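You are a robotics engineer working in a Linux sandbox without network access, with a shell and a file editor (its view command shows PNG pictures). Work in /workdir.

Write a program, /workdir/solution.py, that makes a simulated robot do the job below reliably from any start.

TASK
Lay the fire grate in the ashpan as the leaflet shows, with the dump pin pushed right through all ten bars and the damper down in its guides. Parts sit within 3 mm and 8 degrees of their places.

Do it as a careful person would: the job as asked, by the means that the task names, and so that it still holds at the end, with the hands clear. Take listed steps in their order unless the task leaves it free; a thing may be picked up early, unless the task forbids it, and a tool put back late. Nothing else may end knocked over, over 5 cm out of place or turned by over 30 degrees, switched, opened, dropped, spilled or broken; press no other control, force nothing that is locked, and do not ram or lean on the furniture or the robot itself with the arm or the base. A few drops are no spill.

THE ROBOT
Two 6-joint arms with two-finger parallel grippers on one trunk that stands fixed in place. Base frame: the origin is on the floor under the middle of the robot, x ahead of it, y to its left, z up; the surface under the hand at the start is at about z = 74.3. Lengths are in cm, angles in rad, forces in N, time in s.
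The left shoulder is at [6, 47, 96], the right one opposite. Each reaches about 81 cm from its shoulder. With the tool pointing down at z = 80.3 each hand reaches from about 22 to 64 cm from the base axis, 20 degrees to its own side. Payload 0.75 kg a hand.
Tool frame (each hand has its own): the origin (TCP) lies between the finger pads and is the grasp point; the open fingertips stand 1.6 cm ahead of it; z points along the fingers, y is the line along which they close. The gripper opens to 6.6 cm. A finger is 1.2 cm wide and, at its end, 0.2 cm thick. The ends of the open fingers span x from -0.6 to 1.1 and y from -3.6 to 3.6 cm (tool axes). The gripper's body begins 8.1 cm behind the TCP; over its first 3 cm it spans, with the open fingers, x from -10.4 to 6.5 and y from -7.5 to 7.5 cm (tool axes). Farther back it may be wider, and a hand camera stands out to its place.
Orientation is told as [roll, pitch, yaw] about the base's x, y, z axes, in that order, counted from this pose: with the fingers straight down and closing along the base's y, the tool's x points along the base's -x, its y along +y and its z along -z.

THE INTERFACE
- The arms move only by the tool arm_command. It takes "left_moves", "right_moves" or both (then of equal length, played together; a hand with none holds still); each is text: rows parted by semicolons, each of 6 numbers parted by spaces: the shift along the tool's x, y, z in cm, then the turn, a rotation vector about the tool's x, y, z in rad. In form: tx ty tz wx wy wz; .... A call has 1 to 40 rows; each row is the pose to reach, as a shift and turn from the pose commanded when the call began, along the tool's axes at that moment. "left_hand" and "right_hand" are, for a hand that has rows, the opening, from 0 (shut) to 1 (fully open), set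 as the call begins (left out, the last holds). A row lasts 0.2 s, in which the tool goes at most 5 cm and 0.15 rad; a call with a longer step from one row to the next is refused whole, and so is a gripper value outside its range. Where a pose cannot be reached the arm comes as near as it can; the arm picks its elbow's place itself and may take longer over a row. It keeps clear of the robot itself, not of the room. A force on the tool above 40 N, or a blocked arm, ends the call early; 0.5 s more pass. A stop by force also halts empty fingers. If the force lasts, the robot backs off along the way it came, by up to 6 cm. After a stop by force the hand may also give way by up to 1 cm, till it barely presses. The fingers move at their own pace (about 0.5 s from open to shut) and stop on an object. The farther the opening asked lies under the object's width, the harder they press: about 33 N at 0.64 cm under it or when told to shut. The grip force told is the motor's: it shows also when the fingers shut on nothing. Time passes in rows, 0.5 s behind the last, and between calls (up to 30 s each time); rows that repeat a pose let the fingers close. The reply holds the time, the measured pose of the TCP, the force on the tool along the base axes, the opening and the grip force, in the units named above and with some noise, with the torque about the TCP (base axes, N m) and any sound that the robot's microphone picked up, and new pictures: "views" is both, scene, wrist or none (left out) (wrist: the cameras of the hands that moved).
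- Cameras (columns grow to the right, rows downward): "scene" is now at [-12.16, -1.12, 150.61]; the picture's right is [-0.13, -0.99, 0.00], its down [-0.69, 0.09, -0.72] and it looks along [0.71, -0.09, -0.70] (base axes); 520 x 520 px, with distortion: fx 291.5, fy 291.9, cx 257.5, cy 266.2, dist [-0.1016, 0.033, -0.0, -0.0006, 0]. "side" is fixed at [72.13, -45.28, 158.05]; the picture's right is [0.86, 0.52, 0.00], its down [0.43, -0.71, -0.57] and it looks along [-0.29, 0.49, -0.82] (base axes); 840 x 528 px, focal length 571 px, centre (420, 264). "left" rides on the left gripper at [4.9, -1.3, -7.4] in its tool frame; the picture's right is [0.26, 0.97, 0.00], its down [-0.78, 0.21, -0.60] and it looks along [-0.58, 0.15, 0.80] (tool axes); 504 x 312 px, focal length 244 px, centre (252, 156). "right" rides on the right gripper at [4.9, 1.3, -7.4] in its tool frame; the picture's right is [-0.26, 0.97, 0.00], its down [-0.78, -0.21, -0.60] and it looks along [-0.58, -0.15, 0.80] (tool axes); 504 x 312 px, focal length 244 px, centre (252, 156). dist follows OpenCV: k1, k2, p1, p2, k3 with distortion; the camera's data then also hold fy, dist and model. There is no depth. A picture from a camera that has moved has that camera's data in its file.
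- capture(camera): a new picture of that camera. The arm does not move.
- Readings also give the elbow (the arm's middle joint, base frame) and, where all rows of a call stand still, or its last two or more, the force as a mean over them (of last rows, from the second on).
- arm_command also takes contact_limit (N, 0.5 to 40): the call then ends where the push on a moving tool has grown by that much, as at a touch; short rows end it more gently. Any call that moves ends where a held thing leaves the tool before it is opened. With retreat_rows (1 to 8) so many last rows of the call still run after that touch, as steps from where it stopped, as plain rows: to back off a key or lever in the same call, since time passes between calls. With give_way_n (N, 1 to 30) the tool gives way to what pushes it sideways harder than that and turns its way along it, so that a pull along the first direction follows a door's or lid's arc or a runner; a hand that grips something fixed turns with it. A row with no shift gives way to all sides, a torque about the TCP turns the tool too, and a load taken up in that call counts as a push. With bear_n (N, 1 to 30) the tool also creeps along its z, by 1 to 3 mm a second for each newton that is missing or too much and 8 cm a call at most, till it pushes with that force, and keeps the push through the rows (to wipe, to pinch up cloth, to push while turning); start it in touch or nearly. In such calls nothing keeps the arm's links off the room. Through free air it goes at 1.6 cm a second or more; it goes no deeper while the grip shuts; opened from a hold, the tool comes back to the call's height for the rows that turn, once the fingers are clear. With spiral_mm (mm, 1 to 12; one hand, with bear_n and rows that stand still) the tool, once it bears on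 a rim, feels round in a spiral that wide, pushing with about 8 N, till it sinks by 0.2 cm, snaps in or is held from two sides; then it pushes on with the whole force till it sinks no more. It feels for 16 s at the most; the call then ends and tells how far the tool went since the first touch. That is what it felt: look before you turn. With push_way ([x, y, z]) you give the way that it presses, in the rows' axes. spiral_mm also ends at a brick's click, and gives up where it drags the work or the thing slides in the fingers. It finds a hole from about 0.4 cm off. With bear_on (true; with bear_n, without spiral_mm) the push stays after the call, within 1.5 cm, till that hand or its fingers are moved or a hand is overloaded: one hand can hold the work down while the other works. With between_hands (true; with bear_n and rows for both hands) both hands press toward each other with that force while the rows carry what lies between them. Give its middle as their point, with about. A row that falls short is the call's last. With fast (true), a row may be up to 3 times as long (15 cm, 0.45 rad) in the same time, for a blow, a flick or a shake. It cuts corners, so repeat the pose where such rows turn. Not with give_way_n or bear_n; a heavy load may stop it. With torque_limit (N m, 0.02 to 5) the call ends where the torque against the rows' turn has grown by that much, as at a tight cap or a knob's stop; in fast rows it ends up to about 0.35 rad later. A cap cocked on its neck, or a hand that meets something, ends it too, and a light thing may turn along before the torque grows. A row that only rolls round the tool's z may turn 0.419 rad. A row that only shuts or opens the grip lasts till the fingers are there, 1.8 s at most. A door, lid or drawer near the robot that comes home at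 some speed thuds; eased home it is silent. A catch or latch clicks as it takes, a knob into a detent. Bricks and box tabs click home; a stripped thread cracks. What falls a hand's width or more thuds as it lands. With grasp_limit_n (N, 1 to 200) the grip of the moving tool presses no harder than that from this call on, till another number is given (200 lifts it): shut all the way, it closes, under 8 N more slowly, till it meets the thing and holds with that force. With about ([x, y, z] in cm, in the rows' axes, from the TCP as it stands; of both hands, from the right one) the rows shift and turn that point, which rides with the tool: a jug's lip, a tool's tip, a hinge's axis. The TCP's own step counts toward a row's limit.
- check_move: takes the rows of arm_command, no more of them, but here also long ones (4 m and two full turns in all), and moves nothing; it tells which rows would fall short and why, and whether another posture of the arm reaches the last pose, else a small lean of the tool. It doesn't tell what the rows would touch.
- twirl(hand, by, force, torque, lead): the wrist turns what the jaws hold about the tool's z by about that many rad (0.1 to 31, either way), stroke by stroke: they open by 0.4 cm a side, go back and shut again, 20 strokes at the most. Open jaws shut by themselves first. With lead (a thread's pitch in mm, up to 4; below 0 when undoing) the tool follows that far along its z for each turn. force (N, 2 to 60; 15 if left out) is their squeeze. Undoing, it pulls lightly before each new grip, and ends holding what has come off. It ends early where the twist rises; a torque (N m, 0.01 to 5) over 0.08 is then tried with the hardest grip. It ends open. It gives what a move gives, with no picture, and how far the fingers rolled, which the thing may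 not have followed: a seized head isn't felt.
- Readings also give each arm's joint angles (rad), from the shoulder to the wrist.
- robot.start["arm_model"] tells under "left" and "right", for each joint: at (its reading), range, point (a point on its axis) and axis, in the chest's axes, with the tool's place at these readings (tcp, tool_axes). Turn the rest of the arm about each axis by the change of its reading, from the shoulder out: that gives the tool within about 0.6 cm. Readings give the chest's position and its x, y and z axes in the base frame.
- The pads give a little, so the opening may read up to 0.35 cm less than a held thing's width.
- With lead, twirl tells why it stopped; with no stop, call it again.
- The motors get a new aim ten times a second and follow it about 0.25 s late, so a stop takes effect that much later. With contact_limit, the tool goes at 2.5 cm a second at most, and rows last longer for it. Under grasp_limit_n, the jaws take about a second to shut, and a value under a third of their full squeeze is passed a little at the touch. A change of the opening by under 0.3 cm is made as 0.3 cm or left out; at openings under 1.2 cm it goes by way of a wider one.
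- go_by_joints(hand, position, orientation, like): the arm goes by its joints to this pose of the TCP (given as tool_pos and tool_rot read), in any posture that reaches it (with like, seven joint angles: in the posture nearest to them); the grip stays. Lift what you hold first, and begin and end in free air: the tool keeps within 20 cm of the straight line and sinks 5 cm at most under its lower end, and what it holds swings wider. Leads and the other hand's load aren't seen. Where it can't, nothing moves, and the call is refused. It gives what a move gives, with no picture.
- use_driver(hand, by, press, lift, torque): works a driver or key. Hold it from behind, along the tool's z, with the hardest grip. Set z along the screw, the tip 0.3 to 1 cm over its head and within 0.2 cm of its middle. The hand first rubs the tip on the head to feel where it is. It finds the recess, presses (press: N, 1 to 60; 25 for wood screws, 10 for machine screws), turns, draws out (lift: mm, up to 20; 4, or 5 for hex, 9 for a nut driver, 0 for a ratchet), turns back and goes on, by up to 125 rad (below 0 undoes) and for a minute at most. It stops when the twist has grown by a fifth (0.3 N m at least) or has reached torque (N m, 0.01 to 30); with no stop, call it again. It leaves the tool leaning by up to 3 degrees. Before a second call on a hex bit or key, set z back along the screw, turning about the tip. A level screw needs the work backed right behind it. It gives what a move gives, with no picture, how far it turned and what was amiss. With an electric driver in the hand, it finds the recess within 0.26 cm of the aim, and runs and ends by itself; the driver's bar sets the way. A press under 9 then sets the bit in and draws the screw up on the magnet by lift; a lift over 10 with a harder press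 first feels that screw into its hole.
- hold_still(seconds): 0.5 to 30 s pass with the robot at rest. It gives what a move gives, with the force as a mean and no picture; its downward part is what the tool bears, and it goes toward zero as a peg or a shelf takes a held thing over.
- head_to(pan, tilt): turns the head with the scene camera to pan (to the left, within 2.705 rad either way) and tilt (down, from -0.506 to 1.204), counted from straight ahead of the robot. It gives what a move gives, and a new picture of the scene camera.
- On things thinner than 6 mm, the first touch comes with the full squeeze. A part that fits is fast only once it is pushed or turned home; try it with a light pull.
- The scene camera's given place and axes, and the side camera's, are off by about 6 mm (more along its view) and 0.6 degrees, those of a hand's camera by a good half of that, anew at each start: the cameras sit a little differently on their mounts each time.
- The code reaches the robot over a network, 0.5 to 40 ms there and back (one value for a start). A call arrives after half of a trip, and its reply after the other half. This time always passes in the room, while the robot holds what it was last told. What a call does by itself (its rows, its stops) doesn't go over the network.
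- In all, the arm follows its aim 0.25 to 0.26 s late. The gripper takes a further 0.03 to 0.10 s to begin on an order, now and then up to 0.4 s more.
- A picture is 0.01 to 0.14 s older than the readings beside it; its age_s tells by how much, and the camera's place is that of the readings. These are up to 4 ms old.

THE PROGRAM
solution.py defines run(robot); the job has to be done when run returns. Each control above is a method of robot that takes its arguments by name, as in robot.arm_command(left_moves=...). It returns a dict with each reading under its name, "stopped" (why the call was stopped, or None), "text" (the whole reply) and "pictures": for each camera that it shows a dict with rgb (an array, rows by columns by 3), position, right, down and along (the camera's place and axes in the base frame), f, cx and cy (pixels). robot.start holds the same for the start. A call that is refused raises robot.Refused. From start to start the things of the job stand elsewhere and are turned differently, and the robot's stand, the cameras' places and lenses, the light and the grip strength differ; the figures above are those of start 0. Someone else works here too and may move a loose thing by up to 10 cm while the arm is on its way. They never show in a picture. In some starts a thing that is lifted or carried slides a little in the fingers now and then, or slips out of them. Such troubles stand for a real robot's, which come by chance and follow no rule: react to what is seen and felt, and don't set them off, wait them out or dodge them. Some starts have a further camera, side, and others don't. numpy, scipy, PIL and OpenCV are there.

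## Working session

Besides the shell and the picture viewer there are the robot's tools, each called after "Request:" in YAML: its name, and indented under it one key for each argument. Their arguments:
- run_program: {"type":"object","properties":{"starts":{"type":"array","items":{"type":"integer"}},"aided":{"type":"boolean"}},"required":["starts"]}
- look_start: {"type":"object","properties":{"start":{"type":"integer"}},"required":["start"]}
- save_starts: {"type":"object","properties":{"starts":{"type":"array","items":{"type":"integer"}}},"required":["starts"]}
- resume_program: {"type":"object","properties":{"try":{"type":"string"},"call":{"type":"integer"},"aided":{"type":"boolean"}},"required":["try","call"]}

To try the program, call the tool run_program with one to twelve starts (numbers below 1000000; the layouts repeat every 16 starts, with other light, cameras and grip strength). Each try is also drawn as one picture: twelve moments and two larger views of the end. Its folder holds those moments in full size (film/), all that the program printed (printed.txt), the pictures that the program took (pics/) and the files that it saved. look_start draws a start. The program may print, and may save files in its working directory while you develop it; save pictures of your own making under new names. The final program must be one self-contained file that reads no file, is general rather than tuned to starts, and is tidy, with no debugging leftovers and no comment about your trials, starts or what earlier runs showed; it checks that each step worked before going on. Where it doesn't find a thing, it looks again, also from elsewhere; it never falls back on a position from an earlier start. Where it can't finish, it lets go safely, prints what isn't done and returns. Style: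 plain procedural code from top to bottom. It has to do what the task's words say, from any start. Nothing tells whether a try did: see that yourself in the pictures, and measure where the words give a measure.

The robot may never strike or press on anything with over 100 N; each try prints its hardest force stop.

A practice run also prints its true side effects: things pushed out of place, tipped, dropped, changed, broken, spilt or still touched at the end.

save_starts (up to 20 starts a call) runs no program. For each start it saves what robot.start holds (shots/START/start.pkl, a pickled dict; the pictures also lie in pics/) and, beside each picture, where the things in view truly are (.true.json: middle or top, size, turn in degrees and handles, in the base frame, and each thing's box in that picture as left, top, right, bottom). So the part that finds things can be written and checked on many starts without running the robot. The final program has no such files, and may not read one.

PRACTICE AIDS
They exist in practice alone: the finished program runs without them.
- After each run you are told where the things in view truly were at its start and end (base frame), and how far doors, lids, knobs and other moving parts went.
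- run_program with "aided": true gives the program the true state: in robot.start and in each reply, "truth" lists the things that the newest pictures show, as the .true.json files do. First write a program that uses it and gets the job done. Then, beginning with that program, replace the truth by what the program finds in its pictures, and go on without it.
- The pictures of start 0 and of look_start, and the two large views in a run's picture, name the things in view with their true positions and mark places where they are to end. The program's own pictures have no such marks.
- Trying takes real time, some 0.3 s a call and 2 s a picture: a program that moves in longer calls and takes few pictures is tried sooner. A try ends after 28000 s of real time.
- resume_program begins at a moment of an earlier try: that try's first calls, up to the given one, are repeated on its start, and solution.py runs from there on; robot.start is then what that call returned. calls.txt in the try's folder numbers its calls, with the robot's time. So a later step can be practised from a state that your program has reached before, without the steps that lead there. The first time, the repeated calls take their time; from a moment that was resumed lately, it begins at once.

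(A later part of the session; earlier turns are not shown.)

```bash
cd /workdir && cat src/f_clear.py src/fb_find.py
```

```text
# ---------------------------------------------------------------- keeping clear

CARRIED = spread((0.3, 0.01, 0.3), (0.005, 0.05, 0.005))  # how a part may slide between the pads


def distance_to(shape, points, reach):
    """The points' least distance from the shape (below 0 inside it), or reach if that is less."""
    margin = max(reach, 0)
    points = points[(np.abs(points - shape.middle) < shape.half + margin).all(1)]
    point, which = np.nonzero(((points[:, None] > shape.low - margin)
                               & (points[:, None] < shape.high + margin)).all(2))
    planes = shape.planes[which]
    beyond = np.einsum("ijk,ik->ij", planes[..., :3], points[point]) + planes[..., 3]
    return beyond.max(1).min(initial=reach)


def gap(these, those, reach):
    """The least distance between two lists of bodies, or reach if that is less."""
    def bounds(bodies):
        return (np.array([apply(place, shape.middle) for shape, place in bodies]),
                np.array([np.abs(place[:3, :3]) @ shape.half for shape, place in bodies]))

    (here, this_half), (there, that_half) = bounds(these), bounds(those)
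    apart = (np.abs(here[:, None] - there) - this_half[:, None] - that_half).max(2)
    for i, j in np.argwhere(apart < reach):
        (this, this_place), (that, that_place) = these[i], those[j]
        relative = inverse(that_place) @ this_place
        reach = distance_to(that, apply(relative, this.dots), reach)
        reach = distance_to(this, apply(inverse(relative), that.dots), reach)
    return reach


def obstacles(job, without=None):
    """Everything that stands still, but for one part."""
    return ([(shape, np.eye(4)) for shape in (SHAPES["board"], GROUND, SURROUNDINGS)]
            + [(STAND, inverse(job.board))]
            + [(t.shape, place_of(job, t)) for t in job.things
               if not t.lost and t is not without and t.on not in job.arms])


def in_hand(thing):
    return nudged(thing.pose, thing.errors)


def load_of(job, arm):
    return next((thing for thing in job.things if thing.on is arm), None)


def laden_bodies(job, arm, joints):
    load = load_of(job, arm)
    return arm_bodies(arm, joints) + (
        [(load.shape, tool_pose(arm, joints) @ in_hand(load))] if load else [])


def joint_path(arm, stops):
    """Rows of at most about 2.5 cm and 0.1 rad through these joint angles."""
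    path = []
    for start, end in zip(stops, stops[1:]):
        poses = [forward(arm, joints)[0] for joints in np.linspace(start, end, 7)]
        count = max(rows_for(6 * between(a, b), 2.5) for a, b in zip(poses, poses[1:]))
        path += list(np.linspace(start, end, count + 1)[1:])
    return path


def lifted(joints, angle):
    """The arm swung up at its shoulder, the hand's lean kept as far as the wrist allows."""
    return joints + angle * np.array([0, -1, 0, 0, np.cos(joints[3]) * (joints[4] < 1.7), 0])


def route(job, arm, end):
    """A clear path to these joint angles, over the top if need be, or None."""
    start, partner = arm.joints, other(job, arm)
    around = obstacles(job) + laden_bodies(job, partner, partner.joints)
    rooms = [0.7 * max(gap(laden_bodies(job, arm, joints), around, 2), 0.1) - 0.25
             for joints in (start, end)]

    def clear(joints):
        need = min(margin, *(room + 4 * np.linalg.norm(joints - stop)
                             for room, stop in zip(rooms, (start, end))))
        return gap(laden_bodies(job, arm, joints), around, need) >= need

    swings = sorted(product((0, 0.04, 0.09, 0.16, 0.28), repeat=2), key=sum)
    ways = [[lifted(start, up), lifted(end, down)] for up, down in swings]
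    ways += [[lifted(start, up), (start + end + bulge * parked(arm)) / (2 + bulge), lifted(end, up)]
             for bulge in (1, 3, 20) for up in (0, 0.09, 0.2)]
    for margin, stops in product((2.0, 1.0), ways):
        path = joint_path(arm, [start, *stops, end])
        if all(map(clear, path[2::3])) and all(map(clear, path)):
            return path
    return None


def parked(arm):
    return backward(arm, pose((21, 7 * arm.side, 6), FINGERS_DOWN))


def go_to(job, arm, end, opening=None):
    """Travel to these joint angles. False if there is no way or the arm was stopped."""
    partner = other(job, arm)
    arm.opening = opening or arm.opening
    path = route(job, arm, end)
    crowded = gap(laden_bodies(job, arm, end), arm_bodies(partner), 2) < 2
    if (path is None or crowded) and not load_of(job, partner):
        follow(job, partner, route(job, partner, parked(partner)) or [])
        path = route(job, arm, end)
    arrived = path is not None and follow(job, arm, path, opening)
    if load_of(job, arm):
        loosen(job, load_of(job, arm), CARRIED)
    return arrived


def travel(job, arm, goal, opening=None):
    return go_to(job, arm, joints_for(arm, goal), opening)


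def park(job, arm):
    return np.abs(arm.joints - parked(arm)).max() < 0.1 or go_to(job, arm, parked(arm))


def vantage(job, arm, target, wish, distance, around, room=2.5):
    """A clear pose from which the hand's camera sees the target, looking about along wish."""
    sight = unit(TIP + 0.5 * X - arm.mount[:3, 3])
    choices = []
    for yaw, pitch, roll in product(np.arange(-12, 12) * np.pi / 12, np.arange(-2, 5) * 0.25,
                                    (-0.5, -0.25, 0, 0.25, 0.5)):
        axes = turn(Z * yaw) @ turn(-Y * pitch) @ turn(X * roll) @ FINGERS_DOWN
        astray = np.linalg.norm(axes @ sight - unit(np.array(wish, float)))
        if astray < 0.9:
            tool = pose(target - axes @ (sight * distance + arm.mount[:3, 3]), axes)
            cost = 3 * astray + 0.5 * abs(roll) + 0.2 * abs(yaw) + strain(arm, tool)
            choices.append((cost, len(choices), tool))
    for cost, _, tool in sorted(choices):
        if cost < np.inf and gap(hand_bodies(arm, tool, FULL_OPENING), around, room) >= room:
            return tool
    return None


def look_at(job, arm, target, wish, distance, around=(), room=2.5):
    """Bring the open hand's camera to see the target. Gives the picture, or None."""
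    partner = other(job, arm)
    around = [*around, *obstacles(job), *laden_bodies(job, partner, partner.joints)]
    tool = vantage(job, arm, np.array(target, float), wish, distance, around, room)
    if tool is None or not travel(job, arm, tool, FULL_OPENING):
        return None
    return snap(job, arm)
# ---------------------------------------------------------------- finding a part anew

WAYS = 12  # the directions that lines in a picture are sorted into
FLIPS = [turned(axis * np.pi) for axis in (0 * X, X, Y, Z)]


def way_of(run):
    return np.arctan2(run[..., 1], run[..., 0]) * (WAYS / np.pi)


def pixel_index(view, pixels):
    """The rows and columns of these pixels, and which of them lie in the picture."""
    whole = np.clip(pixels + 0.5, 0, view.size - 1).astype(int)
    return whole[..., 1], whole[..., 0], ((pixels > 1) & (pixels < view.size - 2)).all(-1)


def line_distances(view, pixels, runs):
    """For each direction, every pixel's distance from those of the points that run that way."""
    maps = np.full((WAYS, *view.size[::-1]), 255, np.uint8)
    rows, columns, _ = pixel_index(view, pixels)
    for step in (0, 1):
        maps[np.floor(way_of(runs) + step).astype(int) % WAYS, rows, columns] = 0
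    return np.array([cv2.distanceTransform(one, cv2.DIST_L2, 5) for one in maps]).clip(0, 30)


def find_novel_lines(view, known):
    """Note in the view how deep the known bodies lie, and the lines that they don't explain."""
    bodies = [(shape, inverse(view.camera) @ place) for shape, place in known + view.robot]
    grid = np.mgrid[1:view.size[1]:3, 1:view.size[0]:3][::-1].transpose(1, 2, 0)
    depth, _, stuff, _ = cast(view, bodies, grid.reshape(-1, 2))
    depth = np.where(stuff == STUFF["robot"], depth - 1, depth).reshape(grid.shape[:2])
    view.depth = cv2.resize(depth, tuple(view.size), interpolation=cv2.INTER_NEAREST)
    points, across = map(np.vstack, zip(*(edge_points(view, *body, 2.0) for body in bodies)))
    shown = cast(view, bodies, project(view, points))[0] > points[:, 2] - 0.3
    view.explained = line_distances(view, project(view, points[shown]), across[shown, ::-1] * (1, -1)) < 2
    tones = np.uint8(np.sqrt(view.rgb / 255) * 255)
    found = [cv2.createLineSegmentDetector(cv2.LSD_REFINE_STD, 0.8, 0.6, 1.3).detect(tone)[0]
             for tone in cv2.split(tones)]
    view.lines, pixels, runs = [], [np.zeros((1, 2))], [np.ones((1, 2))]
    for start, end in np.vstack([lines.reshape(-1, 2, 2) for lines in found if lines is not None]):
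        along = np.linspace(start, end, int(np.linalg.norm(end - start)) + 2)
        rows, columns, _ = pixel_index(view, along)
        novel = ~view.explained[int(np.round(way_of(end - start))) % WAYS, rows, columns]
        pixels.append(along[novel])
        runs.append(np.tile(end - start, (novel.sum(), 1)))
        if novel.sum() > 18:
            view.lines.append(along[novel][[0, -1]])
    view.novel = np.uint8(8 * line_distances(view, np.vstack(pixels), np.vstack(runs)))


def line_evidence(view, points, runs, blur):
    """What the view says for (up to 0.6) or against (down to -0.4) edges through these points."""
    points, runs = (points - view.camera[:3, 3]) @ view.camera[:3, :3], runs @ view.camera[:3, :3]
    rows, columns, inside = pixel_index(view, project(view, points))
    ways = np.round(way_of(runs * points[..., 2:] - points * runs[..., 2:])).astype(int) % WAYS
    nearness = np.exp(-0.5 * (view.novel[ways, rows, columns] / np.float32(8 * blur)) ** 2)
    in_sight = inside & (points[..., 2] < view.depth[rows, columns] + 0.6)
    return np.where(view.explained[ways, rows, columns], 0.0, nearness - 0.4) * in_sight


def lines_in_space(views, centre, radius, heights, longest):
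    """Lift the pictures' novel lines to the heights at which the other pictures show them too."""
    levels = np.arange(*heights, 0.3)
    first, second = np.indices((len(levels),) * 2).reshape(2, -1)
    found = []
    for view in views:
        for line in view.lines:
            rays, eye = rays_through(view, line) @ view.camera[:3, :3].T, view.camera[:3, 3]
            ends = eye + rays[:, None] * ((levels - eye[2]) / np.minimum(rays[:, 2:], -0.01))[..., None]
            starts, runs = ends[0, first], ends[1, second] - ends[0, first]
            length = np.linalg.norm(runs, axis=1)
            fits = (np.linalg.norm((starts + runs / 2 - centre)[:, :2], axis=1) < radius) & (
                length < longest + 1.5) & (length > 1.8)
            if fits.any():
                starts, runs = starts[fits], runs[fits]
                points = starts[:, None] + runs[:, None] * np.linspace(0.05, 0.95, 8)[:, None]
                score = sum(line_evidence(v, points, runs[:, None], 1.5).mean(1) for v in views)
                best = (score - 0.3 * np.abs(runs[:, 2]) / length[fits]).argmax()
                found.append((score[best] * length[fits][best], starts[best], runs[best]))
    kept = []
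    for _, start, run in sorted(found, key=lambda line: -line[0]):
        if len(kept) < 40 and all(np.linalg.norm(np.cross([start - a, start + run - a], unit(b))) > 0.4
                                  or abs((start + run / 2 - a - b / 2) @ unit(b)) > 3 for a, b in kept):
            kept.append((start, run))
    return kept


def edge_samples(shape, count=110):
    """Points along a shape's outer edges, and beyond the ends of its longest, where none may run."""
    starts, runs = shape.edges[:, 0], shape.edges[:, 1] - shape.edges[:, 0]
    lengths = np.linalg.norm(runs, axis=1)
    along = (np.arange(count) + 0.5) / count * lengths.sum()
    edge = np.searchsorted(np.cumsum(lengths), along)
    share = (np.cumsum(lengths)[edge] - along) / lengths[edge]
    long = np.nonzero(lengths > 0.7 * lengths.max())[0]
    long = long[::1 + len(long) // 8]
    beyond = np.r_[-1.5 / lengths[long], 1 + 1.5 / lengths[long]]
    edge, share = np.r_[edge, long, long], np.r_[share, beyond]
    points = starts[edge] + runs[edge] * share[:, None]
    depth = (shape.planes[..., :3] @ points.T + shape.planes[..., 3:]).max(1)
    keep = (depth < 0.01).sum(0) < 2
    weight = np.r_[np.full(count, lengths.sum() / count), np.full(len(beyond), -1.5)]
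    return Record(points=points[keep], runs=runs[edge][keep], normals=shape.edges[edge][keep, 2:],
                  weight=weight[keep], long=shape.edges[long, :2])


def line_score(views, samples, places, blur):
    """How well the novel lines bear out each of these poses."""
    axes, origins = np.float32(places[:, :3, :3]).transpose(0, 2, 1), np.float32(places[:, None, :3, 3])
    points, runs = np.float32(samples.points) @ axes + origins, np.float32(samples.runs) @ axes
    sharp = (samples.normals[:, 0] * samples.normals[:, 1]).sum(1) < 0.4
    score = 0
    for view in views:
        eyes = (axes @ (view.camera[:3, 3] - origins[:, 0])[..., None])[..., 0]
        one, two = (eyes @ normals.T > (normals * samples.points).sum(1)
                    for normals in samples.normals.transpose(1, 0, 2))
        evidence = line_evidence(view, points, runs, blur)
        evidence = np.where(samples.weight < 0, evidence.clip(0), evidence)
        score = score + (evidence * ((one ^ two) + 0.5 * (one & two & sharp))) @ samples.weight
    return score


def frame_along(start, run):
    across = unit(np.cross(run, (0.3, 0.2, 1)))
    return pose(start, np.c_[unit(run), across, np.cross(unit(run), across)])


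def likely_poses(job, views, shape, lines):
    """For each line in space the pose that best lays one of the shape's long edges along it."""
    samples, found = edge_samples(shape), []
    rolls = np.array([turned(X * angle) for angle in np.arange(20) * np.pi / 10])
    for start, run in lines:
        places = np.vstack([
            frame_along(start + run * share, run) @ rolls @ inverse(frame_along(a + (b - a) * share, b - a))
            for edge in samples.long for a, b in (edge, edge[::-1]) for share in (0, 0.5, 1)])
        for blur, size in ((3, 1), (3, 0.7), (2, 0.5), (2, 0.3), (1.5, 0.2), (1.5, 0)):
            score = line_score(views, samples, places, blur)
            parents = np.repeat(places[np.argsort(-score)[:8]], 25, 0)
            steps = job.dice.normal(size=(200, 2, 3)) * size
            steps = steps * [[0.15], [0.03]] + steps[..., :1] * unit(run) * [[0.7], [0.15]]
            steps[::25] = 0
            places = parents.copy()
            places[:, :3, :3] = Rotation.from_rotvec(steps[:, 1]).as_matrix() @ parents[:, :3, :3]
            places[:, :3, 3] += steps[:, 0]
        found.append((score.max(), places[0]))
    kept = []
    for _, place in sorted(found, key=lambda pair: -pair[0]):
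        if len(kept) < 6 and all(min(np.linalg.norm(between(place @ flip, one) * (1, 1, 1, 3, 3, 3))
                                     for flip in FLIPS) > 1 for one in kept):
            kept.append(place)
    return kept


def off_colour(view, marks, shape):
    """For each edge sample, whether the part's face beside it shows a quite different hue."""
    wrong = np.zeros(len(marks.pixels), bool)
    for near, far, step in zip(marks.sides[:2], marks.sides[2:], (-2.3, 2.3)):
        rows, columns, _ = pixel_index(view, marks.pixels + marks.across * step)
        hue = unit(view.rgb[rows, columns] + 5.0) - unit(PALETTE[near, 0])
        wrong |= (near == far) & np.isin(near, shape.stuff) & (np.linalg.norm(hue, axis=1) > 0.25)
    return wrong


def fit_alone(views, shape, place, known):
    """Lay a part's outline on the pictures' edges, and score how well it lies there."""
    for reach in (5, 3, 2, 2):
        firmness, pull, score, shown = np.linalg.inv(spread(0.4, 0.08)), 0, 0, 0
        for view in views:
            marks = outline(view, view.camera, [(shape, place)] + known + view.robot, [0], 3.0)
            if len(marks.pixels):
                offset, found = find_edges(view, marks, reach)
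                effect = edge_motion(view, view.camera, marks) @ twists(place[:3, 3])
                weight = 0.3 * found / (1 + (3 * offset / reach) ** 2)
                firmness = firmness + effect.T @ (effect * weight[:, None])
                pull = pull + effect.T @ (weight * offset)
                rows, columns, _ = pixel_index(view, marks.pixels)
                ways = np.round(way_of(marks.across) + WAYS / 2).astype(int) % WAYS
                fit = (found > 0) * (0.6 + found) / 1.3 * np.exp(-0.5 * (offset / 1.0) ** 2) - 0.45
                fit = np.where(view.explained[ways, rows, columns], fit.clip(None, 0), fit)
                score += fit.sum() - 0.7 * off_colour(view, marks, shape).sum()
                shown += len(fit)
        place = nudged(place, np.linalg.solve(firmness, pull + np.zeros(6)))
    return Record(place=place, score=score, shown=shown)


def best_pose(job, views, thing, centre, heights, guesses):
    """The lost part's likeliest pose round the centre, as these pictures show it, or None.
    It has to touch the things that are known, and not to sink into them."""
    known = [(SHAPES["board"], np.eye(4)), (GROUND, np.eye(4))] + [
        (t.shape, place_of(job, t)) for t in job.things if not t.lost]
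    for view in views:
        find_novel_lines(view, known)
    lines = lines_in_space(views, centre, 16, heights, 2 * thing.shape.half.max())
    fits = [fit_alone(views, thing.shape, place, known)
            for place in [*guesses, *likely_poses(job, views, thing.shape, lines)]]
    fits += [fit_alone(views, thing.shape, fit.place @ flip, known)
             for fit in sorted(fits, key=lambda fit: -fit.score)[:2] for flip in FLIPS[1:]]
    if thing.on in job.arms:
        known = finger_bodies(tool_pose(thing.on), thing.on.opening)
    for fit in fits:
        fit.gap = gap([(thing.shape, fit.place)], known, 1.0)
        fit.score *= np.clip(1.2 - 0.7 * abs(fit.gap), 0, 1) * (abs(fit.gap) < 0.8)
    job.fits = fits
    return max((fit for fit in fits if fit.score > 10), key=lambda fit: fit.score, default=None)


UNKNOWN_ROOM = [(shape_of([box((-20, 20), (-32, 32), (-2, 6.5), "unknown")], 2.0), np.eye(4))]


def views_round(job, target, distance, count):
    """Pictures of a place from several sides, taken by the nearer hand that is free."""
    arm = min((arm for arm in job.arms if not load_of(job, arm)),
              key=lambda arm: np.linalg.norm(arm.shoulder[:3, 3] - target))
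    out = unit((target - arm.shoulder[:3, 3]) * (1, 1, 0))
    sideways = np.cross(Z, out)
    wishes = [0.4 * out + 0.7 * sideways, 0.4 * out - 0.7 * sideways, 1.1 * out, -0.2 * out]
    views = [look_at(job, arm, target, wish - Z, distance, UNKNOWN_ROOM) for wish in wishes[:count]]
    return [absorb(job, view) for view in views if view]


def search(job, thing):
    """Find a lost part, in its hand or near where it was, or else anywhere about the board."""
    last, held = place_of(job, thing), thing.on in job.arms
    others = [np.array([x, y, 1.0]) for x in (-12, 9) for y in (-22, 0, 22)]
    others.sort(key=lambda centre: np.linalg.norm(centre - last[:3, 3]))
    seats = [place_of(job, job.pan) @ seat for seat in SEATS.get(thing.kind, [])]
    guesses = [last] + [place for place in HOLDERS[thing.kind] + seats
                        if np.linalg.norm(between(last, place)[:3]) < 7 and not held]
    for centre in [last[:3, 3]] if held else [last[:3, 3] * (1, 1, 0) + 2 * Z] + others:
        heights = centre[2] + np.array([-8, 8]) if held else (-2, 10)
        views = views_round(job, centre, 27, 4)
        fit = best_pose(job, views, thing, centre, heights, guesses) if len(views) > 1 else None
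        if fit:
            views += views_round(job, fit.place[:3, 3], 20, 3)
            fit = best_pose(job, views, thing, fit.place[:3, 3], heights, [fit.place])
        if fit and fit.score > max(50, 0.12 * fit.shown):
            set_place(job, thing, fit.place, thing.on if held else None, spread(0.08, 0.015))
            return True
    return False
```

```bash
cd /workdir && cat src/g_grips.py src/h_skills.py
```

```text
# ---------------------------------------------------------------- grips and plans


def grips_across(closing, heading, points, leans, width, spare, cost, short=0.0):
    """Grips that close along one axis of a part, the fingertips at one of the points.

    The fingers come along heading, turned about the closing axis by one of the leans (degrees).
    Each point is its place and what that adds to the cost. Spare is the opening beyond the width,
    and short how far from the point the tips may come to rest on what the part lies on.
    """
    grips = []
    for (point, extra), lean, way in product(points, np.radians(leans), BOTH):
        along = turn(closing * lean) @ heading
        axes = np.c_[np.cross(closing * way, along), closing * way, along]
        grips.append(Record(tool=pose(point, axes) @ pose(-TIP), width=width, opening=width + spare,
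                            cost=cost + extra + 0.6 * lean ** 2, short=short, failed=[]))
    return grips


def spots(axis, offsets, rest):
    return [(axis * offset + rest, 0.12 * offset ** 2) for offset in offsets]


LEANS = (-52, -45, -38, -30, -20, -10, 0, 10, 20, 30, 38, 45, 52)


def bar_grips():
    offsets = (-4.8, -4, -3, -2, -1, 0, 1, 2, 3, 4, 4.8)
    grips = grips_across(Y, -Z, spots(X, offsets, 0.25 * Z), LEANS, 0.8, 1.5, 0)
    grips += grips_across(Y, Z, spots(X, (-4, -2.5, 0, 2.5, 4), -0.1 * Z), LEANS[::2], 0.75, 1.5, 2)
    for side in BOTH:
        for depth, leans in ((0.4, (-10, 0, 10)), (0.2, (-38, -24, 24, 38))):
            grips += grips_across(Z, side * Y, spots(X, offsets[1::2], depth * side * Y), leans,
                                  2.4, 1.0, 2.8 - 2 * depth, 0.4)
    return grips


def bearer_grips():
    teeth = np.array([-2, -1, 0, 1, 2]) * NOTCH_PITCH
    grips = grips_across(X, -Z, spots(Y, teeth, -0.5 * Z), LEANS, 0.6, 1.6, 0)
    grips += grips_across(X, Z, spots(Y, teeth[::2], -0.6 * Z), LEANS[::2], 0.6, 1.6, 2)
    for height, leans in ((0.9, LEANS[3:-3]), (1.05, LEANS[:3] + LEANS[-3:])):
        grips += grips_across(Y, -Z, spots(Y, teeth, height * Z), leans, 2 * NOTCH_PITCH + 0.7, 0.65, 2)
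    for side in BOTH:
        for depth, leans in ((0.35, (-10, 0, 10)), (0.15, (-38, -24, 24, 38))):
            grips += grips_across(Z, side * X, spots(Y, teeth, depth * side * X), leans,
                                  3.8, 1.0, 2.8 - 2 * depth, 0.4)
    return grips


def pin_grips():
    grips = []
    for roll in np.arange(24) * np.pi / 12:
        closing, heading = turn(Y * roll) @ X, turn(Y * roll) @ -Z
        grips += grips_across(closing, heading, [(0.45 * heading - 10 * Y, 0)],
                              (10, 20, 30, 40), 1.6, 1.4, 0, 0.15)
        grips += grips_across(closing, heading, [(0.3 * heading - 3.5 * Y, 0)],
                              (-40, -20, 0, 20), 0.48, 1.5, 2, 0.15)
    return grips


def damper_grips():
    grips = grips_across(X, -Z, spots(Y, (-3, -1.8, 1.8, 3), 1.1 * Z), LEANS, 0.3, 1.7, 0.5)
    grips += grips_across(X, Z, spots(Y, (-2, 2), -1.0 * Z), LEANS[::2], 0.3, 1.7, 2)
    for roll in np.arange(24) * np.pi / 12:
        closing, heading = turn(X * roll) @ Y, turn(X * roll) @ -Z
        grips += grips_across(closing, heading, [(0.6 * Z - 1.4 * X + 0.7 * heading, 0)],
                              (0, -15, -30, -45, -58), 1.4, 1.5, 0)
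        grips += grips_across(closing, X, [(0.6 * Z - 0.9 * X, 0)], (0,), 1.4, 1.5, 1)[:1]
    for side in BOTH:
        offsets = (-4, -2, 0, 2, 4)
        grips += grips_across(Z, side * X, spots(Y, offsets, 0.55 * side * X), LEANS[::2], 4.4, 1.2, 2)
        for tilt in (-0.14, 0.14):
            closing, heading = turn(Y * tilt) @ Z, turn(Y * tilt) @ X * side
            grips += grips_across(closing, heading, spots(Y, offsets, 0.55 * heading), (-10, 0, 10),
                                  4.4, 0.9, 4.5, 0.5)
    return grips


def possible(kind, grips):
    """The grips in which the open hand is clear of the part itself."""
    return [grip for grip in grips if gap(
        finger_bodies(grip.tool, grip.opening) + [(HANDS[side], grip.tool) for side in BOTH],
        [(SHAPES[kind], np.eye(4))], 0.1) >= 0.1]


GRIPS = {kind: possible(kind, grips) for kind, grips in dict(
    bar=bar_grips(), bearer=bearer_grips(), pin=pin_grips(), damper=damper_grips()).items()}

# The seats in the pan's frame, and where each kind of part hovers before it goes in.
SEATS = dict(bearer=[pose((x, 0, 4.07)) for x in (4, -4)],
             bar=[pose((0, side * (k + 0.5) * NOTCH_PITCH, 5.77)) for side in BOTH for k in range(5)],
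             pin=[pose((0, 0.2, 5.78))], damper=[pose((-6.97, 0, 2.7))])
HOVER = dict(bearer=5.0 * Z, bar=3.0 * Z, pin=-21.5 * Y, damper=4.6 * Z - 0.8 * X)
STANDOFF = 3.0  # how far back from a grip the fingers wait and look
RELEASE_SPARE = 0.55
HAND_OVER_COST = 4


def backed(tool, distance):
    return tool @ pose(-Z * distance)


def releases(kind):
    """The poses, in a seat's frame, in which a part may be let go, each with its cost."""
    if kind == "pin":
        return [(turned(Y * roll), 0) for roll in np.arange(24) * np.pi / 12]
    if kind == "damper":
        return [(pose(Z * 0.1), 0), (pose(Z * 2.4), 0.5)]
    heights = (0.15,) if kind == "bearer" else (0.25, 0.55)
    rolls = (0,) if kind == "bearer" else (0, -0.13, 0.13)
    return [(pose(Z * height, turn(X * roll) @ turn(Z * yaw)), height + 15 * abs(roll))
            for height, roll, yaw in product(heights, rolls, (0, np.pi))]


def crowding(arm, tools, opening, around):
    """A cost for the lack of room round the hand at these poses: inf where it would touch."""
    fingers = gap([body for tool in tools for body in finger_bodies(tool, opening)], around, 0.35)
    if fingers < 0.04:
        return np.inf
    hand = gap([(HANDS[arm.side], tool) for tool in tools], around, 1.5)
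    return np.inf if hand < 0.4 else 5 * (0.35 - fingers) + 1.5 * (1.5 - hand)


def reach_cost(arm, tools):
    """The strain at the worst of the poses; inf if the wrist would have to flip between them."""
    joints = np.array([joints_for(arm, tool) for tool in tools])
    if np.abs(np.diff(joints, axis=0)).max() > 1.5:
        return np.inf
    return max(strain(arm, tool) for tool in tools)


def pick_choices(job, thing):
    """The hands and grips that reach the part, with their costs. A held part has just its own."""
    if thing.on in job.arms:
        grip = Record(**{**vars(thing.on.grip), "tool": inverse(in_hand(thing))})
        return [Record(arm=thing.on, grip=grip, cost=0, roll=thing.on.joints[5], crowding=0)]
    choices, place = [], place_of(job, thing)
    for arm, grip in product(job.arms, GRIPS[thing.kind]):
        tool = place @ grip.tool
        if tool[2, 2] < -0.45:
            cost = reach_cost(arm, [tool, backed(tool, STANDOFF), raised(tool, 4)]) + grip.cost
            roll = joints_for(arm, tool)[5]
            cost += 0.15 * abs(roll) + 2 * grip.failed.count(thing.name)
            choices.append(Record(arm=arm, grip=grip, cost=cost, roll=roll, crowding=None))
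    return [choice for choice in choices if choice.cost < np.inf]


def pick_crowding(job, thing, pick):
    """The cost of the lack of room for a pick. Where there is little, the hand opens less."""
    if pick.crowding is None:
        grip, tool = pick.grip, place_of(job, thing) @ pick.grip.tool
        tools = [backed(tool, back) for back in (grip.short, 1, 2, STANDOFF)]
        pick.crowding, pick.opening = min(
            (crowding(pick.arm, tools, opening, obstacles(job, thing)) + extra, opening)
            for opening, extra in ((grip.opening, 0), (min(grip.opening, grip.width + 0.8), 1)))
    return pick.crowding


def way_in(job, kind, seat, release, grip):
    """The tool's poses from the hover to where it lets go."""
    frame = place_of(job, job.pan) @ seat
    hover = pose(HOVER[kind], release[:3, :3])
    return [frame @ nudged(hover, between(hover, release) * share) @ grip.tool for share in (0, 0.5, 1)]


def put_choices(job, kind, seat, arm, grip):
    """The releases that the arm can reach with this grip, with their costs."""
    choices = []
    for release, cost in releases(kind):
        if (release @ grip.tool)[2, 2] < -0.5:
            tools = way_in(job, kind, seat, release, grip)
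            cost += reach_cost(arm, tools + [backed(tools[-1], STANDOFF)]) + 0.3 * (1 + tools[-1][2, 2])
            choices.append(Record(arm=arm, grip=grip, release=release, cost=cost,
                                  roll=joints_for(arm, tools[-1])[5]))
    return [choice for choice in choices if choice.cost < np.inf]


def put_crowding(job, thing, seat, put):
    tools = way_in(job, thing.kind, seat, put.release, put.grip)
    return crowding(put.arm, tools + [backed(tools[-1], 1)], put.grip.width + RELEASE_SPARE,
                    obstacles(job, thing))


def meeting_cost(job, thing, plan):
    """Choose the pose in the air at which the part passes from one hand to the other."""
    giver, taker, given, taken = plan.pick.arm, plan.put.arm, plan.pick.grip, plan.put.grip
    coming = [body for back in (0, 1.5, STANDOFF, 2 * STANDOFF)
              for body in hand_bodies(taker, backed(taken.tool, back), taken.opening)]
    apart = gap(hand_bodies(giver, given.tool, given.opening), coming, 2)
    if apart < 0.8:
        return np.inf
    up = -unit(given.tool[:3, 2] + taken.tool[:3, 2])
    left = unit(given.tool[:3, 2] - taken.tool[:3, 2]) * giver.side
    best = np.inf
    for yaw, pitch, roll in product((0, -0.5, 0.5), (-0.25, -0.6, 0.15), (0, -0.25, 0.25)):
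        axes = turn(Z * yaw) @ turn(Y * pitch) @ turn(X * roll) @ np.array([np.cross(left, up), left, up])
        lowest = (thing.shape.dots @ axes[2]).min()
        place = pose((-4, -0.7 * job.board[1, 3], max(12, 9.5 - lowest)), axes)
        cost = 0.3 * (abs(yaw) + abs(roll)) + sum(
            reach_cost(arm, [backed(place @ grip.tool, back) for back in (0, 2 * STANDOFF)])
            + 4 * max(0, (place @ grip.tool)[2, 2] + 0.5) for arm, grip in ((giver, given), (taker, taken)))
        if cost < best:
            best, plan.meeting = cost, place
    return best + 1.5 * (2 - apart)


def cheapest(choices, extra_cost):
    """The choice whose cost and extra cost are least together. The extra is slow to reckon."""
    best, feasible = None, 0
    for choice in sorted(choices, key=lambda c: c.cost):
        if choice.cost >= (best.cost if best else np.inf) or feasible >= 40:
            break
        choice.cost += extra_cost(choice)
        feasible += choice.cost < np.inf
        if choice.cost < (best.cost if best else np.inf):
            best = choice
    return best


def plan_for(job, thing, seat):
    """The best way to bring the part to the seat, by one hand or from hand to hand, or None."""
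    def crowded(plan):
        cost = pick_crowding(job, thing, plan.pick)
        return cost + put_crowding(job, thing, seat, plan.put) if cost < np.inf else cost

    picks = pick_choices(job, thing)
    direct = cheapest([Record(pick=pick, put=put, cost=pick.cost + put.cost + 0.3 * abs(pick.roll - put.roll))
                       for pick in picks
                       for put in put_choices(job, thing.kind, seat, pick.arm, pick.grip)], crowded)
    if direct and direct.cost < HAND_OVER_COST + 3:
        return direct
    picks = [pick for pick in picks if pick_crowding(job, thing, pick) < np.inf]
    puts = [cheapest(put_choices(job, thing.kind, seat, arm, grip),
                     lambda put: put_crowding(job, thing, seat, put))
            for arm, grip in product(job.arms, GRIPS[thing.kind])
            if any(pick.arm is not arm for pick in picks)]
    pairs = [Record(pick=pick, put=put,
                    cost=pick.cost + pick.crowding + put.cost + put.grip.cost + HAND_OVER_COST)
             for pick in picks for put in puts if put and put.arm is not pick.arm
             and -0.65 < pick.grip.tool[:3, 2] @ put.grip.tool[:3, 2] < 0.55]
    handed = cheapest(pairs, lambda plan: meeting_cost(job, thing, plan))
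    return min(filter(None, (direct, handed)), key=lambda plan: plan.cost, default=None)


# ---------------------------------------------------------------- handling

ON_THE_BOARD = spread((0.3, 0.3, 0.05), (0.01, 0.01, 0.03))
SLIPPED = spread((0.6, 0.03, 0.6), (0.08, 0.25, 0.03))


def spot(job, eyes, thing, doubt):
    """Look for a part near where it should be, once more with this much more doubt if need be.
    False, and the part counts as lost, if the pictures show that it isn't there."""
    views = [snap(job, arm) for arm in eyes]
    for extra in (0 * doubt, doubt):
        loosen(job, thing, extra)
        shown = met = 0
        for view in views:
            absorb(job, view)
            shown, met = shown + thing.shown, met + thing.shown * thing.share
        if shown < 20 or met >= SEEN * shown:
            return True
    thing.lost = True
    return False


def gripping(arm):
    return max(arm.grip.width - 0.45, 0.08) < arm.opening < arm.grip.width + 0.3


def holding(job, eyes, thing):
    """Whether the part is still in its hand, and the arm free. Measures its place there anew."""
    return gripping(thing.on) and not thing.on.halted and spot(job, eyes, thing, SLIPPED)


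def grasp(job, thing, arm, grip, opening):
    """Close the hand on a part that lies or is held out. If that fails, the hand backs off."""
    def goal(back):
        return backed(place_of(job, thing) @ grip.tool, back)

    def fail():
        set_opening(job, arm, opening)
        glide(job, arm, backed(tool_pose(arm), STANDOFF))
        grip.failed.append(thing.name)
        return False

    offered = thing.on in job.arms
    backs = [2 * STANDOFF] * offered + [STANDOFF, 1.4, 0]
    if not travel(job, arm, goal(backs[0]), opening):
        grip.failed.append(thing.name)
        return False
    for back in backs[1:]:
        if not spot(job, [arm], thing, SLIPPED if offered else ON_THE_BOARD):
            return fail()
        glide(job, arm, goal(back))
        settle(job, arm, goal(back) @ pose(TIP), pose(TIP),
               (0.12 + 0.1 * back, 0.12, 0.12 + 0.2 * back + grip.short, 0.03, 0.05, 0.02))
    if arm.halted:
        return fail()
    set_opening(job, arm, 0)
    arm.grip = grip
    if not gripping(arm):
        thing.lost = True
        return fail()
    pinched = pose(apply(grip.tool, TIP))
    ideal, found = inverse(grip.tool) @ pinched, inverse(tool_pose(arm)) @ place_of(job, thing) @ pinched
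    held = nudged(ideal, between(ideal, found) * (1, 0, 1, 0, 1, 0)) @ inverse(pinched)
    set_place(job, thing, tool_pose(arm) @ held, arm, spread((0.12, 0.03, 0.12), (0.02, 0.04, 0.01)))
    return True


def lift(job, thing):
    arm, place = thing.on, place_of(job, thing)
    height = next((height for height in (4, 6, 8)
                   if gap([(thing.shape, raised(place, height))], obstacles(job), 1.2) >= 1.2), 10)
    glide(job, arm, raised(tool_pose(arm), height), 0.6)
    loosen(job, thing, CARRIED)
    return holding(job, [arm], thing)


def carry(job, thing, goal):
    return travel(job, thing.on, goal @ inverse(in_hand(thing)))


def steer(job, thing, goal, tolerance=None, point=(0, 0, 0)):
    """Bring the held part straight to the goal, and a point of it within the tolerances, if any."""
    arm, held = thing.on, in_hand(thing)
    if glide(job, arm, goal @ inverse(held)) and tolerance is not None:
        settle(job, arm, goal @ pose(point), held @ pose(point), tolerance)


def let_go(job, thing, place, on):
    """Open the hand a little and back it off. The part is then expected at this place."""
    arm = thing.on
    set_opening(job, arm, max(arm.opening + 0.2 + RELEASE_SPARE, 1.3))
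    set_place(job, thing, place, on, spread(0.12, 0.02))
    glide(job, arm, backed(tool_pose(arm), STANDOFF), 0.6)


def hand_over(job, thing, plan):
    giver, taker, grip = plan.pick.arm, plan.put.arm, plan.put.grip
    park(job, taker)
    if not (carry(job, thing, plan.meeting) and holding(job, [giver], thing)
            and grasp(job, thing, taker, grip, grip.opening)):
        return False
    set_opening(job, giver, giver.grip.opening)
    glide(job, giver, backed(tool_pose(giver), 2 * STANDOFF), 0.6)
    loosen(job, thing, CARRIED)
    return holding(job, [giver, taker], thing)


def set_down(job, thing):
    """Lay a held part on a free patch of the board. There it has to be found anew."""
    def crowded(choice):
        room = gap([(thing.shape, raised(choice.place, 0.7))], around, 0.9)
        tools = [backed(choice.place @ tool, back) for back in (0, STANDOFF)]
        return np.inf if room < 0.2 else 4 * (0.9 - room) + crowding(arm, tools, arm.opening + 1, around)

    arm, tool, around = thing.on, inverse(in_hand(thing)), obstacles(job)
    axes = place_of(job, thing)[:3, :3]
    length = axes[:, thing.shape.half.argmax()]
    level = Rotation.align_vectors(unit(length * (1, 1, 0)), length)[0].as_matrix() @ axes
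    heading = np.arctan2(length[1], length[0])
    choices = []
    for x, y, yaw, up, lean in product((-12.5, -9.5, 0, 9.5), range(-20, 21, 5), range(4), (0.2, 0.6), (level, axes)):
        place = pose((x, y, up - (thing.shape.dots @ lean[2]).min()), turn(Z * (yaw * np.pi / 2 - heading)) @ lean)
        if (np.abs(apply(place, thing.shape.dots)[:, :2]) < (15, 26)).all():
            cost = reach_cost(arm, [place @ tool, raised(place @ tool, 5)]) + 3 * up + 3 * (lean is axes)
            choices.append(Record(place=place, cost=cost + 0.1 * np.linalg.norm(place[:2, 3])))
    best = cheapest(choices, crowded)
    if best is None or not carry(job, thing, raised(best.place, 4)):
        return False
    steer(job, thing, best.place)
    let_go(job, thing, place_of(job, thing), None)
    thing.lost = True
    return True


def post_watcher(job, arm, target, wish, tools):
    """Bring the free hand's camera to watch the other at work. Gives the cameras to use."""
    watcher = other(job, arm)
    around = obstacles(job) + [body for tool in [*tools, tool_pose(arm)]
                               for body in laden_bodies(job, arm, joints_for(arm, tool))]
    for distance in (27, 32, 38):
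        post = vantage(job, watcher, apply(place_of(job, job.pan), target), wish, distance, around, 3.5)
        if post is not None:
            there = np.abs(miss(watcher, post)).max() < 0.5 and watcher.opening > 6
            if there or travel(job, watcher, post, FULL_OPENING):
                return [watcher, arm]
    park(job, watcher)
    return [arm]


# Where a part hovers over its seat, where it is aimed, and within what tolerances.
STATIONS = dict(
    bearer=(5.0 * Z, 3.3 * Z, (0.07, 0.15, 0.2, 0.025, 0.04, 0.01)),
    bar=(3.2 * Z, 1.9 * Z, (0.15, 0.1, 0.2, 0.04, 0.025, 0.02)),
    damper=(4.8 * Z - X, 4.5 * Z - 0.35 * X, (0.15, 0.1, 0.2, 0.015, 0.03, 0.008)))


def lower_in(job, thing, seat, release):
    """Set a held bearer, bar or damper down into its seat. The damper feels its way down the
    pan's front wall, which leads it behind the lips of the guides."""
    def goal(shift):
        return place_of(job, job.pan) @ seat @ pose(shift, release[:3, :3])

    def height():
        return between(goal(release[:3, 3]), place_of(job, thing))[2]

    arm, (hover, aim, tolerance), front = thing.on, STATIONS[thing.kind], thing.kind == "damper"
    tools = [goal(shift) @ inverse(in_hand(thing)) for shift in (hover + 3 * Z, 0 * Z)]
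    if not carry(job, thing, goal(hover)):
        return False
    eyes = post_watcher(job, arm, (-7, 0, 5) if front else (0, 0, 6),
                        (0.35 if front else 0.1, -0.8 * arm.side, -0.6), tools)
    for _ in range(3):
        for _ in range(3):
            if not holding(job, eyes, thing):
                return False
            if np.all(np.abs(between(place_of(job, thing), goal(aim))) < 1.5 * np.array(tolerance)):
                break
            steer(job, thing, goal(aim), tolerance)
        trail = arm.trail
        if front:
            steer(job, thing, goal(4.3 * Z + 0.15 * X) @ turned(-0.04 * Y))
            steer(job, thing, goal(2.9 * Z + 0.1 * X) @ turned(-0.03 * Y))
            if not holding(job, eyes, thing):
                return False
        steer(job, thing, goal(release[:3, 3]))
        for limit in (1.5, 1.0, 0.6):
            if 0.15 < height() < limit:
                steer(job, thing, goal(release[:3, 3]))
        if not holding(job, eyes, thing):
            return False
        if height() < 0.5:
            let_go(job, thing, place_of(job, job.pan) @ seat @ turned(Z * turn_of(release[:3, :3])[2]), job.pan)
            return spot(job, eyes, thing, spread(0.5, 0.1))
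        arm.trail = trail
        glide(job, arm, raised(tool_pose(arm), hover[2] - height() - release[2, 3]))
        loosen(job, thing, CARRIED)
    return False


PIN_POINT = 10.9 * Y
PIN_ENTRY = -9.0 * Y  # the first hole, from the pin's seat


def threaded(job, thing, seat):
    """Whether the pin's point has entered the hole in the pan's wall."""
    here = inverse(place_of(job, job.pan) @ seat) @ place_of(job, thing)
    hole = apply(inverse(here), PIN_ENTRY)
    return thing.kind == "pin" and here[1, 1] > 0.9 and np.hypot(*hole[::2]) < 0.6 and hole[1] < 10.9


def push_pin(job, thing, seat, release):
    """Push the held pin through the pan's walls and the bars, up to its knob. Where it catches,
    it is drawn back a little and tried with its point led another way."""
    def goal(short, wiggle=0 * Y):
        return (place_of(job, job.pan) @ seat @ pose(PIN_ENTRY, turn(wiggle))
                @ pose(-PIN_ENTRY - Y * short, release[:3, :3]))

    def lack():
        return between(place_of(job, thing), goal(0))[:3] @ goal(0)[:3, 1]

    arm, begun = thing.on, threaded(job, thing, seat)
    if begun:
        axes = goal(0)[:3, :3].T @ place_of(job, thing)[:3, :3]
        release = release @ turned(Y * np.arctan2(axes[0, 2], axes[2, 2]))
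    elif not carry(job, thing, goal(22)):
        return False
    eyes = post_watcher(job, arm, (0, -13, 6), (0.3, -0.6, -0.7),
                        [goal(short) @ inverse(in_hand(thing)) for short in (22, 10, 0)])
    for short in () if begun else (21.3, 20.6, 20.6):
        if not holding(job, eyes, thing):
            return False
        steer(job, thing, goal(short), (0.08, 0.2, 0.08, 0.012, 1, 0.012), PIN_POINT)
    stalls, wiggle = 0, 0 * Y
    while holding(job, eyes, thing) and lack() > 0.08 and stalls < 8:
        before, trail = lack(), arm.trail
        steer(job, thing, goal(max(before - 2.2, -0.25), wiggle))
        if not holding(job, eyes[:1], thing) or lack() < 0.15:
            break
        if before - lack() < 0.5 * min(before, 2.2):
            stalls, arm.trail = stalls + 1, trail
            wiggle = 0.02 * (X * np.cos(2.4 * stalls) + Z * np.sin(2.4 * stalls))
            steer(job, thing, goal(lack() + 0.8, wiggle))
    if not threaded(job, thing, seat):
        return False
    lost = thing.lost or not gripping(arm)
    let_go(job, thing, place_of(job, thing), job.pan)
    thing.lost = lost
    return not lost and spot(job, eyes, thing, spread(0.5, 0.02))
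```

```bash
cd /workdir && cat src/z_run.py; cat resume.py lib.py sv.py
```

```text
# ---------------------------------------------------------------- the job


def survey(job, arm, distance):
    """Look at the hand's half of the board from several sides. That shows the arm's errors, and
    which parts aren't in their holders."""
    side = arm.side
    views = [look_at(job, arm, target, wish, distance + more, UNKNOWN_ROOM, 3.0) for target, wish, more in (
        ((-5, -14 * side, 1), (0.6, 0, -0.8), 6), ((-11, -10 * side, 1), (-0.1, 0.6 * side, -0.8), 0),
        ((0, -4 * side, 3), (0.2, 0.7 * side, -0.7), 0), ((7, -16 * side, 1), (0.7, 0, -0.7), 1),
        ((-3, -20 * side, 1), (0.4, 0.4 * side, -0.8), -1))]
    views = [view for view in views if view]
    if len(views) < 3 or not any(calibrate_mount(job, arm, views) > 0.85 for _ in range(3)):
        return False
    now, doubt = arm.joints, job.covariance.copy()
    for last_round in (False, False, True):
        job.covariance, counts = doubt.copy(), 0
        for view in views:
            arm.joints = view.joints
            fade_rest(job, arm, np.ones(6))
            absorb(job, view)
            counts += np.array([(t.shown, t.shown * t.share) for t in job.things])
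        for thing, (shown, met) in zip(job.things, counts):
            thing.credit = 0
            if last_round and thing.pose[1, 3] * side < 3 and shown > 40 and met < 0.62 * shown:
                thing.lost = True
    arm.joints = now
    print(arm.name, " ".join(f"{t.name.split()[1]}:{met / max(shown, 1):.2f}/{shown:.0f}" for t, (shown, met) in zip(job.things, counts)))
    return sum(view.taken for view in views) >= 3


def set_up(job):
    """Find the board, and survey it with both hands' cameras."""
    for pan, tilt in ((0, 0.9), (0.25, 0.75), (-0.25, 1.05)):
        board = find_board(job.robot.head_to(pan=pan, tilt=tilt)["pictures"]["scene"])
        if board is not None:
            break
    else:
        return False
    place_kit(job, board)
    for arm in job.arms:
        reset_command(job, arm)
    for arm in job.arms:
        follow(job, arm, joint_path(arm, [arm.joints, parked(arm)]), FULL_OPENING)
    for arm in job.arms:
        free_arm(job, arm)
        if not (survey(job, arm, 24) or free_arm(job, arm) or survey(job, arm, 28)):
            return False
        park(job, arm)
    return True


def free_arm(job, arm):
    """After a stop, raise the hand clear, and give the arm a known command again."""
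    if arm.halted:
        arm.halted = False
        glide(job, arm, raised(tool_pose(arm), 5))
        arm.halted = False
    if arm.adrift and (load_of(job, arm) is None and park(job, arm) or tool_pose(arm)[2, 3] > 13):
        reset_command(job, arm)


def seat_of(job, thing):
    """The number of the seat that the part lies in, or None."""
    if thing.lost or thing.on in job.arms:
        return None
    for number, seat in enumerate(SEATS[thing.kind]):
        here = inverse(place_of(job, job.pan) @ seat) @ place_of(job, thing)
        alike = dict(pin=here[1, 1], damper=min(here[1, 1], here[2, 2])).get(
            thing.kind, min(abs(here[1, 1]), here[2, 2]))
        if np.linalg.norm(here[:3, 3]) < 0.27 and alike > np.cos(0.125):
            return number
    return None


def open_seats(job):
    """The seats that are still empty, in the leaflet's order, each with its kind of part."""
    taken = {(thing.kind, seat_of(job, thing)) for thing in job.things[1:]}
    return [(kind, seat) for kind, seats in SEATS.items() for number, seat in enumerate(seats)
            if (kind, number) not in taken]


def take_stock(job):
    """Free the arms, and search for the parts that slipped or are no longer where they were."""
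    for arm in job.arms:
        load = load_of(job, arm)
        if load and not gripping(arm):
            set_place(job, load, place_of(job, load), None, ON_THE_BOARD)
            load.lost = True
        free_arm(job, arm)
    covered = any(thing.kind == "bar" and thing.on is job.pan for thing in job.things)
    for thing in job.things:
        if thing.credit < -25 and not (covered and thing.kind == "bearer"):
            thing.lost = True
    for thing in job.things:
        if thing.lost:
            mark(job, "search", thing.name)
            found = search(job, thing)
            print("search", thing.name, found, between(np.eye(4), place_of(job, thing)), [(round(f.score), f.shown, round(f.gap, 2)) for f in sorted(job.fits, key=lambda f: -f.score)[:4]])
            if not found and thing.on in job.arms:
                set_down(job, thing)
            if found and thing is not job.pan and seat_of(job, thing) is not None:
                set_place(job, thing, place_of(job, thing), job.pan, spread(0.05, 0.01))


def choose_part(job, kind, seat):
    """The part to lay in this seat, and the plan for it. One that is held or lies on the pan
    goes first; then those on the seat's side of the board."""
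    def in_the_way(thing):
        dots = apply(inverse(place_of(job, job.pan)) @ place_of(job, thing), thing.shape.dots)
        return thing.on in job.arms or (np.abs(dots[:, :2]) < (6.7, 9)).all(1).any()

    near = Y * 12 * np.sign(seat[1, 3] or job.board[1, 3])
    loose = [t for t in job.things if t.kind == kind and not t.lost and seat_of(job, t) is None]
    loose.sort(key=lambda t: (t.on not in job.arms, not in_the_way(t),
                              np.linalg.norm(place_of(job, t)[:3, 3] - near) + 4 * t.failures))
    best = None, None
    for thing in loose:
        plan = plan_for(job, thing, seat)
        if plan and (best[1] is None or plan.cost < best[1].cost - 1):
            best = thing, plan
        if thing.on in job.arms or best[1] and (best[1].cost < 6 or in_the_way(best[0])):
            break
    return best


def lay(job, thing, seat, plan):
    """Carry out a plan, checking every step."""
    if thing.on not in job.arms:
        pick, begun = plan.pick, threaded(job, thing, seat)
        if other(job, pick.arm).opening < 6:
            park(job, other(job, pick.arm))
        if not (grasp(job, thing, pick.arm, pick.grip, pick.opening) and (begun or lift(job, thing))):
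            return False
        mark(job, thing.name, "lifted")
        revised = plan_for(job, thing, seat)
        if revised and (revised.put.arm is pick.arm or plan.put.arm is not pick.arm):
            plan = revised
    if plan.put.arm is not thing.on and not hand_over(job, thing, plan):
        return False
    put_in = push_pin if thing.kind == "pin" else lower_in
    return put_in(job, thing, seat, plan.put.release) and seat_of(job, thing) is not None


def assemble(job):
    """Fill the seats in order until a last look round shows them all filled, or too much fails."""
    failures, inspected = 0, False
    while failures < 16:
        take_stock(job)
        mark(job, "stock")
        if not open_seats(job):
            if inspected:
                return
            for y in (-6, 6):
                views_round(job, apply(place_of(job, job.pan), (-2, y, 5)), 24, 2)
            inspected = True
            continue
        kind, seat = open_seats(job)[0]
        thing, plan = choose_part(job, kind, seat)
        held = next((t for t in job.things if t.on in job.arms), None)
        inspected = False
        if held and (held is not thing or held.failures % 3 == 2):
            held.failures += 1
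            failures += not set_down(job, held)
            print("set down", held.name)
        elif plan is None:
            print("no plan", kind)
            failures += 6
            for thing in job.things:
                thing.lost |= thing.kind == kind and seat_of(job, thing) is None
        else:
            ok = lay(job, thing, seat, plan)
            print(thing.name, ok, round(plan.cost, 1), plan.pick.arm.name[0] + plan.put.arm.name[0], between(seat, in_hand(thing))[:3].round(2) if thing.on is job.pan else "")
            if not ok:
                failures, thing.failures = failures + 1, thing.failures + 1


def run(robot):
    job = new_job(robot)
    if not set_up(job):
        print("Not done: the kit's board could not be made out, so nothing was laid.")
        return
    assemble(job)
    wind_up(job)


def wind_up(job):
    for arm in job.arms:
        free_arm(job, arm)
        load = load_of(job, arm)
        if load and not set_down(job, load):
            steer(job, load, raised(place_of(job, load), -gap([(load.shape, place_of(job, load))], obstacles(job), 20)))
            let_go(job, load, place_of(job, load), None)
    for arm in job.arms:
        free_arm(job, arm)
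        park(job, arm)
    missing = [kind for kind, _ in open_seats(job)]
    if missing:
        print("Not done, still to be put in:",
              ", ".join(f"{kind} x {missing.count(kind)}" for kind in SEATS if kind in missing))
    else:
        print("The grate is laid, the pin pushed through and the damper down.")
# dev: resume.py RUN CALL file-with-def-resumed : builds solution.py that goes on from that mark
import sys,pickle,zlib,base64,os
os.system('./build.sh')
D=pickle.load(open(f'runs/{sys.argv[1]}/log.pkl','rb')); n=int(sys.argv[2])
blob=base64.b64encode(zlib.compress(pickle.dumps((n,D['snaps'][n],D['kit'])))).decode()
s=open('solution.py').read().replace('RESUME = None','RESUME = "%s"'%blob)+'\n'+open(sys.argv[3]).read()
open('solution.py','w').write(s)
# dev: load the sources as one namespace
import glob,pickle,sys,time
_src=''.join(open(f).read() for f in sorted(glob.glob('/workdir/src/*.py')))
open('/workdir/tmp/all.py','w').write(_src)
exec(compile(_src,'/workdir/tmp/all.py','exec'))
np.set_printoptions(precision=3,suppress=True,linewidth=200)
BOARD={0:(46,0),1:(46,0),2:(46,-5),3:(51,-5),4:(56,5),5:(46,0),6:(46,-5),7:(46,5),8:(46,-5),9:(46,0),10:(46,-5),11:(51,-5),12:(46,5),13:(46,0),14:(46,0),15:(46,5)}
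def overlay(view,scale=2):
    im=cv2.resize(view.rgb[...,::-1],None,fx=scale,fy=scale,interpolation=cv2.INTER_CUBIC)
    if hasattr(view,'marks'):
        for p,m in zip(view.marks.pixels,view.met):
            cv2.circle(im,tuple(int(round(v)) for v in ((p+0.5)*scale-0.5)*4),5,(0,255,0) if m else (0,0,255),-1,cv2.LINE_AA,2)
    return np.ascontiguousarray(im[::-1,::-1])
def sheet(ims,path,cols=2):
    ims=list(ims)
    while len(ims)%cols: ims.append(ims[0]*0)
    cv2.imwrite(path,np.vstack([np.hstack(ims[i:i+cols]) for i in range(0,len(ims),cols)]))
_t=open('/workdir/devtail.py').read(); exec(_t[_t.index('def _freeze'):_t.index('def _stack')])
_C={}
def load(run):
    if run not in _C: _C.clear(); _C[run]=pickle.load(open(f'/workdir/runs/{run}/log.pkl','rb'))
    return _C[run]
def picture(run,n):
    p=list(load(run)['log'][n]['r']['pictures'].values())[0]; return dict(p,rgb=cv2.imdecode(p['rgb'],1))
def restore(run,i):
    V=load(run)['views'][i]; job=_thaw(V['state']); arm=[a for a in job.arms if a.name==V['arm']][0]
    view=view_of(picture(run,V['n'])); view.arm,view.joints,view.opening,view.taken=arm,arm.joints,arm.opening,False
    return job,view
def at_mark(run,n): return _thaw(load(run)['snaps'][n])
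def scores(job): return ' '.join('%s%s:%d/%d'%('!' if t.share<SEEN else '',t.name.split()[1],t.share*100,t.shown) for t in job.things if t.shown>=20)
# dev: sv.py RUN scale cols ids... : overlays of looks (#ids of the trace; cN = raw picture of call N)
import sys,pickle,cv2,numpy as np
D=pickle.load(open(f'runs/{sys.argv[1]}/log.pkl','rb')); scale=float(sys.argv[2]); cols=int(sys.argv[3]); ims=[]
for i in sys.argv[4:]:
    V=dict(n=int(i[1:]),pixels=None) if i[0]=='c' else D['views'][int(i)]
    p=list(D['log'][V['n']]['r']['pictures'].values())[0]
    im=cv2.resize(cv2.imdecode(p['rgb'],1)[...,::-1],None,fx=scale,fy=scale,interpolation=cv2.INTER_CUBIC)
    if V['pixels'] is not None:
        for q,m in zip(V['pixels'],V['met']): cv2.circle(im,tuple(int(round(v)) for v in ((q+0.5)*scale-0.5)*4),4,(0,255,0) if m else (0,0,255),-1,cv2.LINE_AA,2)
    im=np.ascontiguousarray(im[::-1,::-1]); cv2.putText(im,i,(5,16),0,0.5,(0,255,255),1); ims.append(im)
while len(ims)%cols: ims.append(ims[0]*0)
cv2.imwrite('tmp/m.png',np.vstack([np.hstack(ims[i:i+cols]) for i in range(0,len(ims),cols)]))
```

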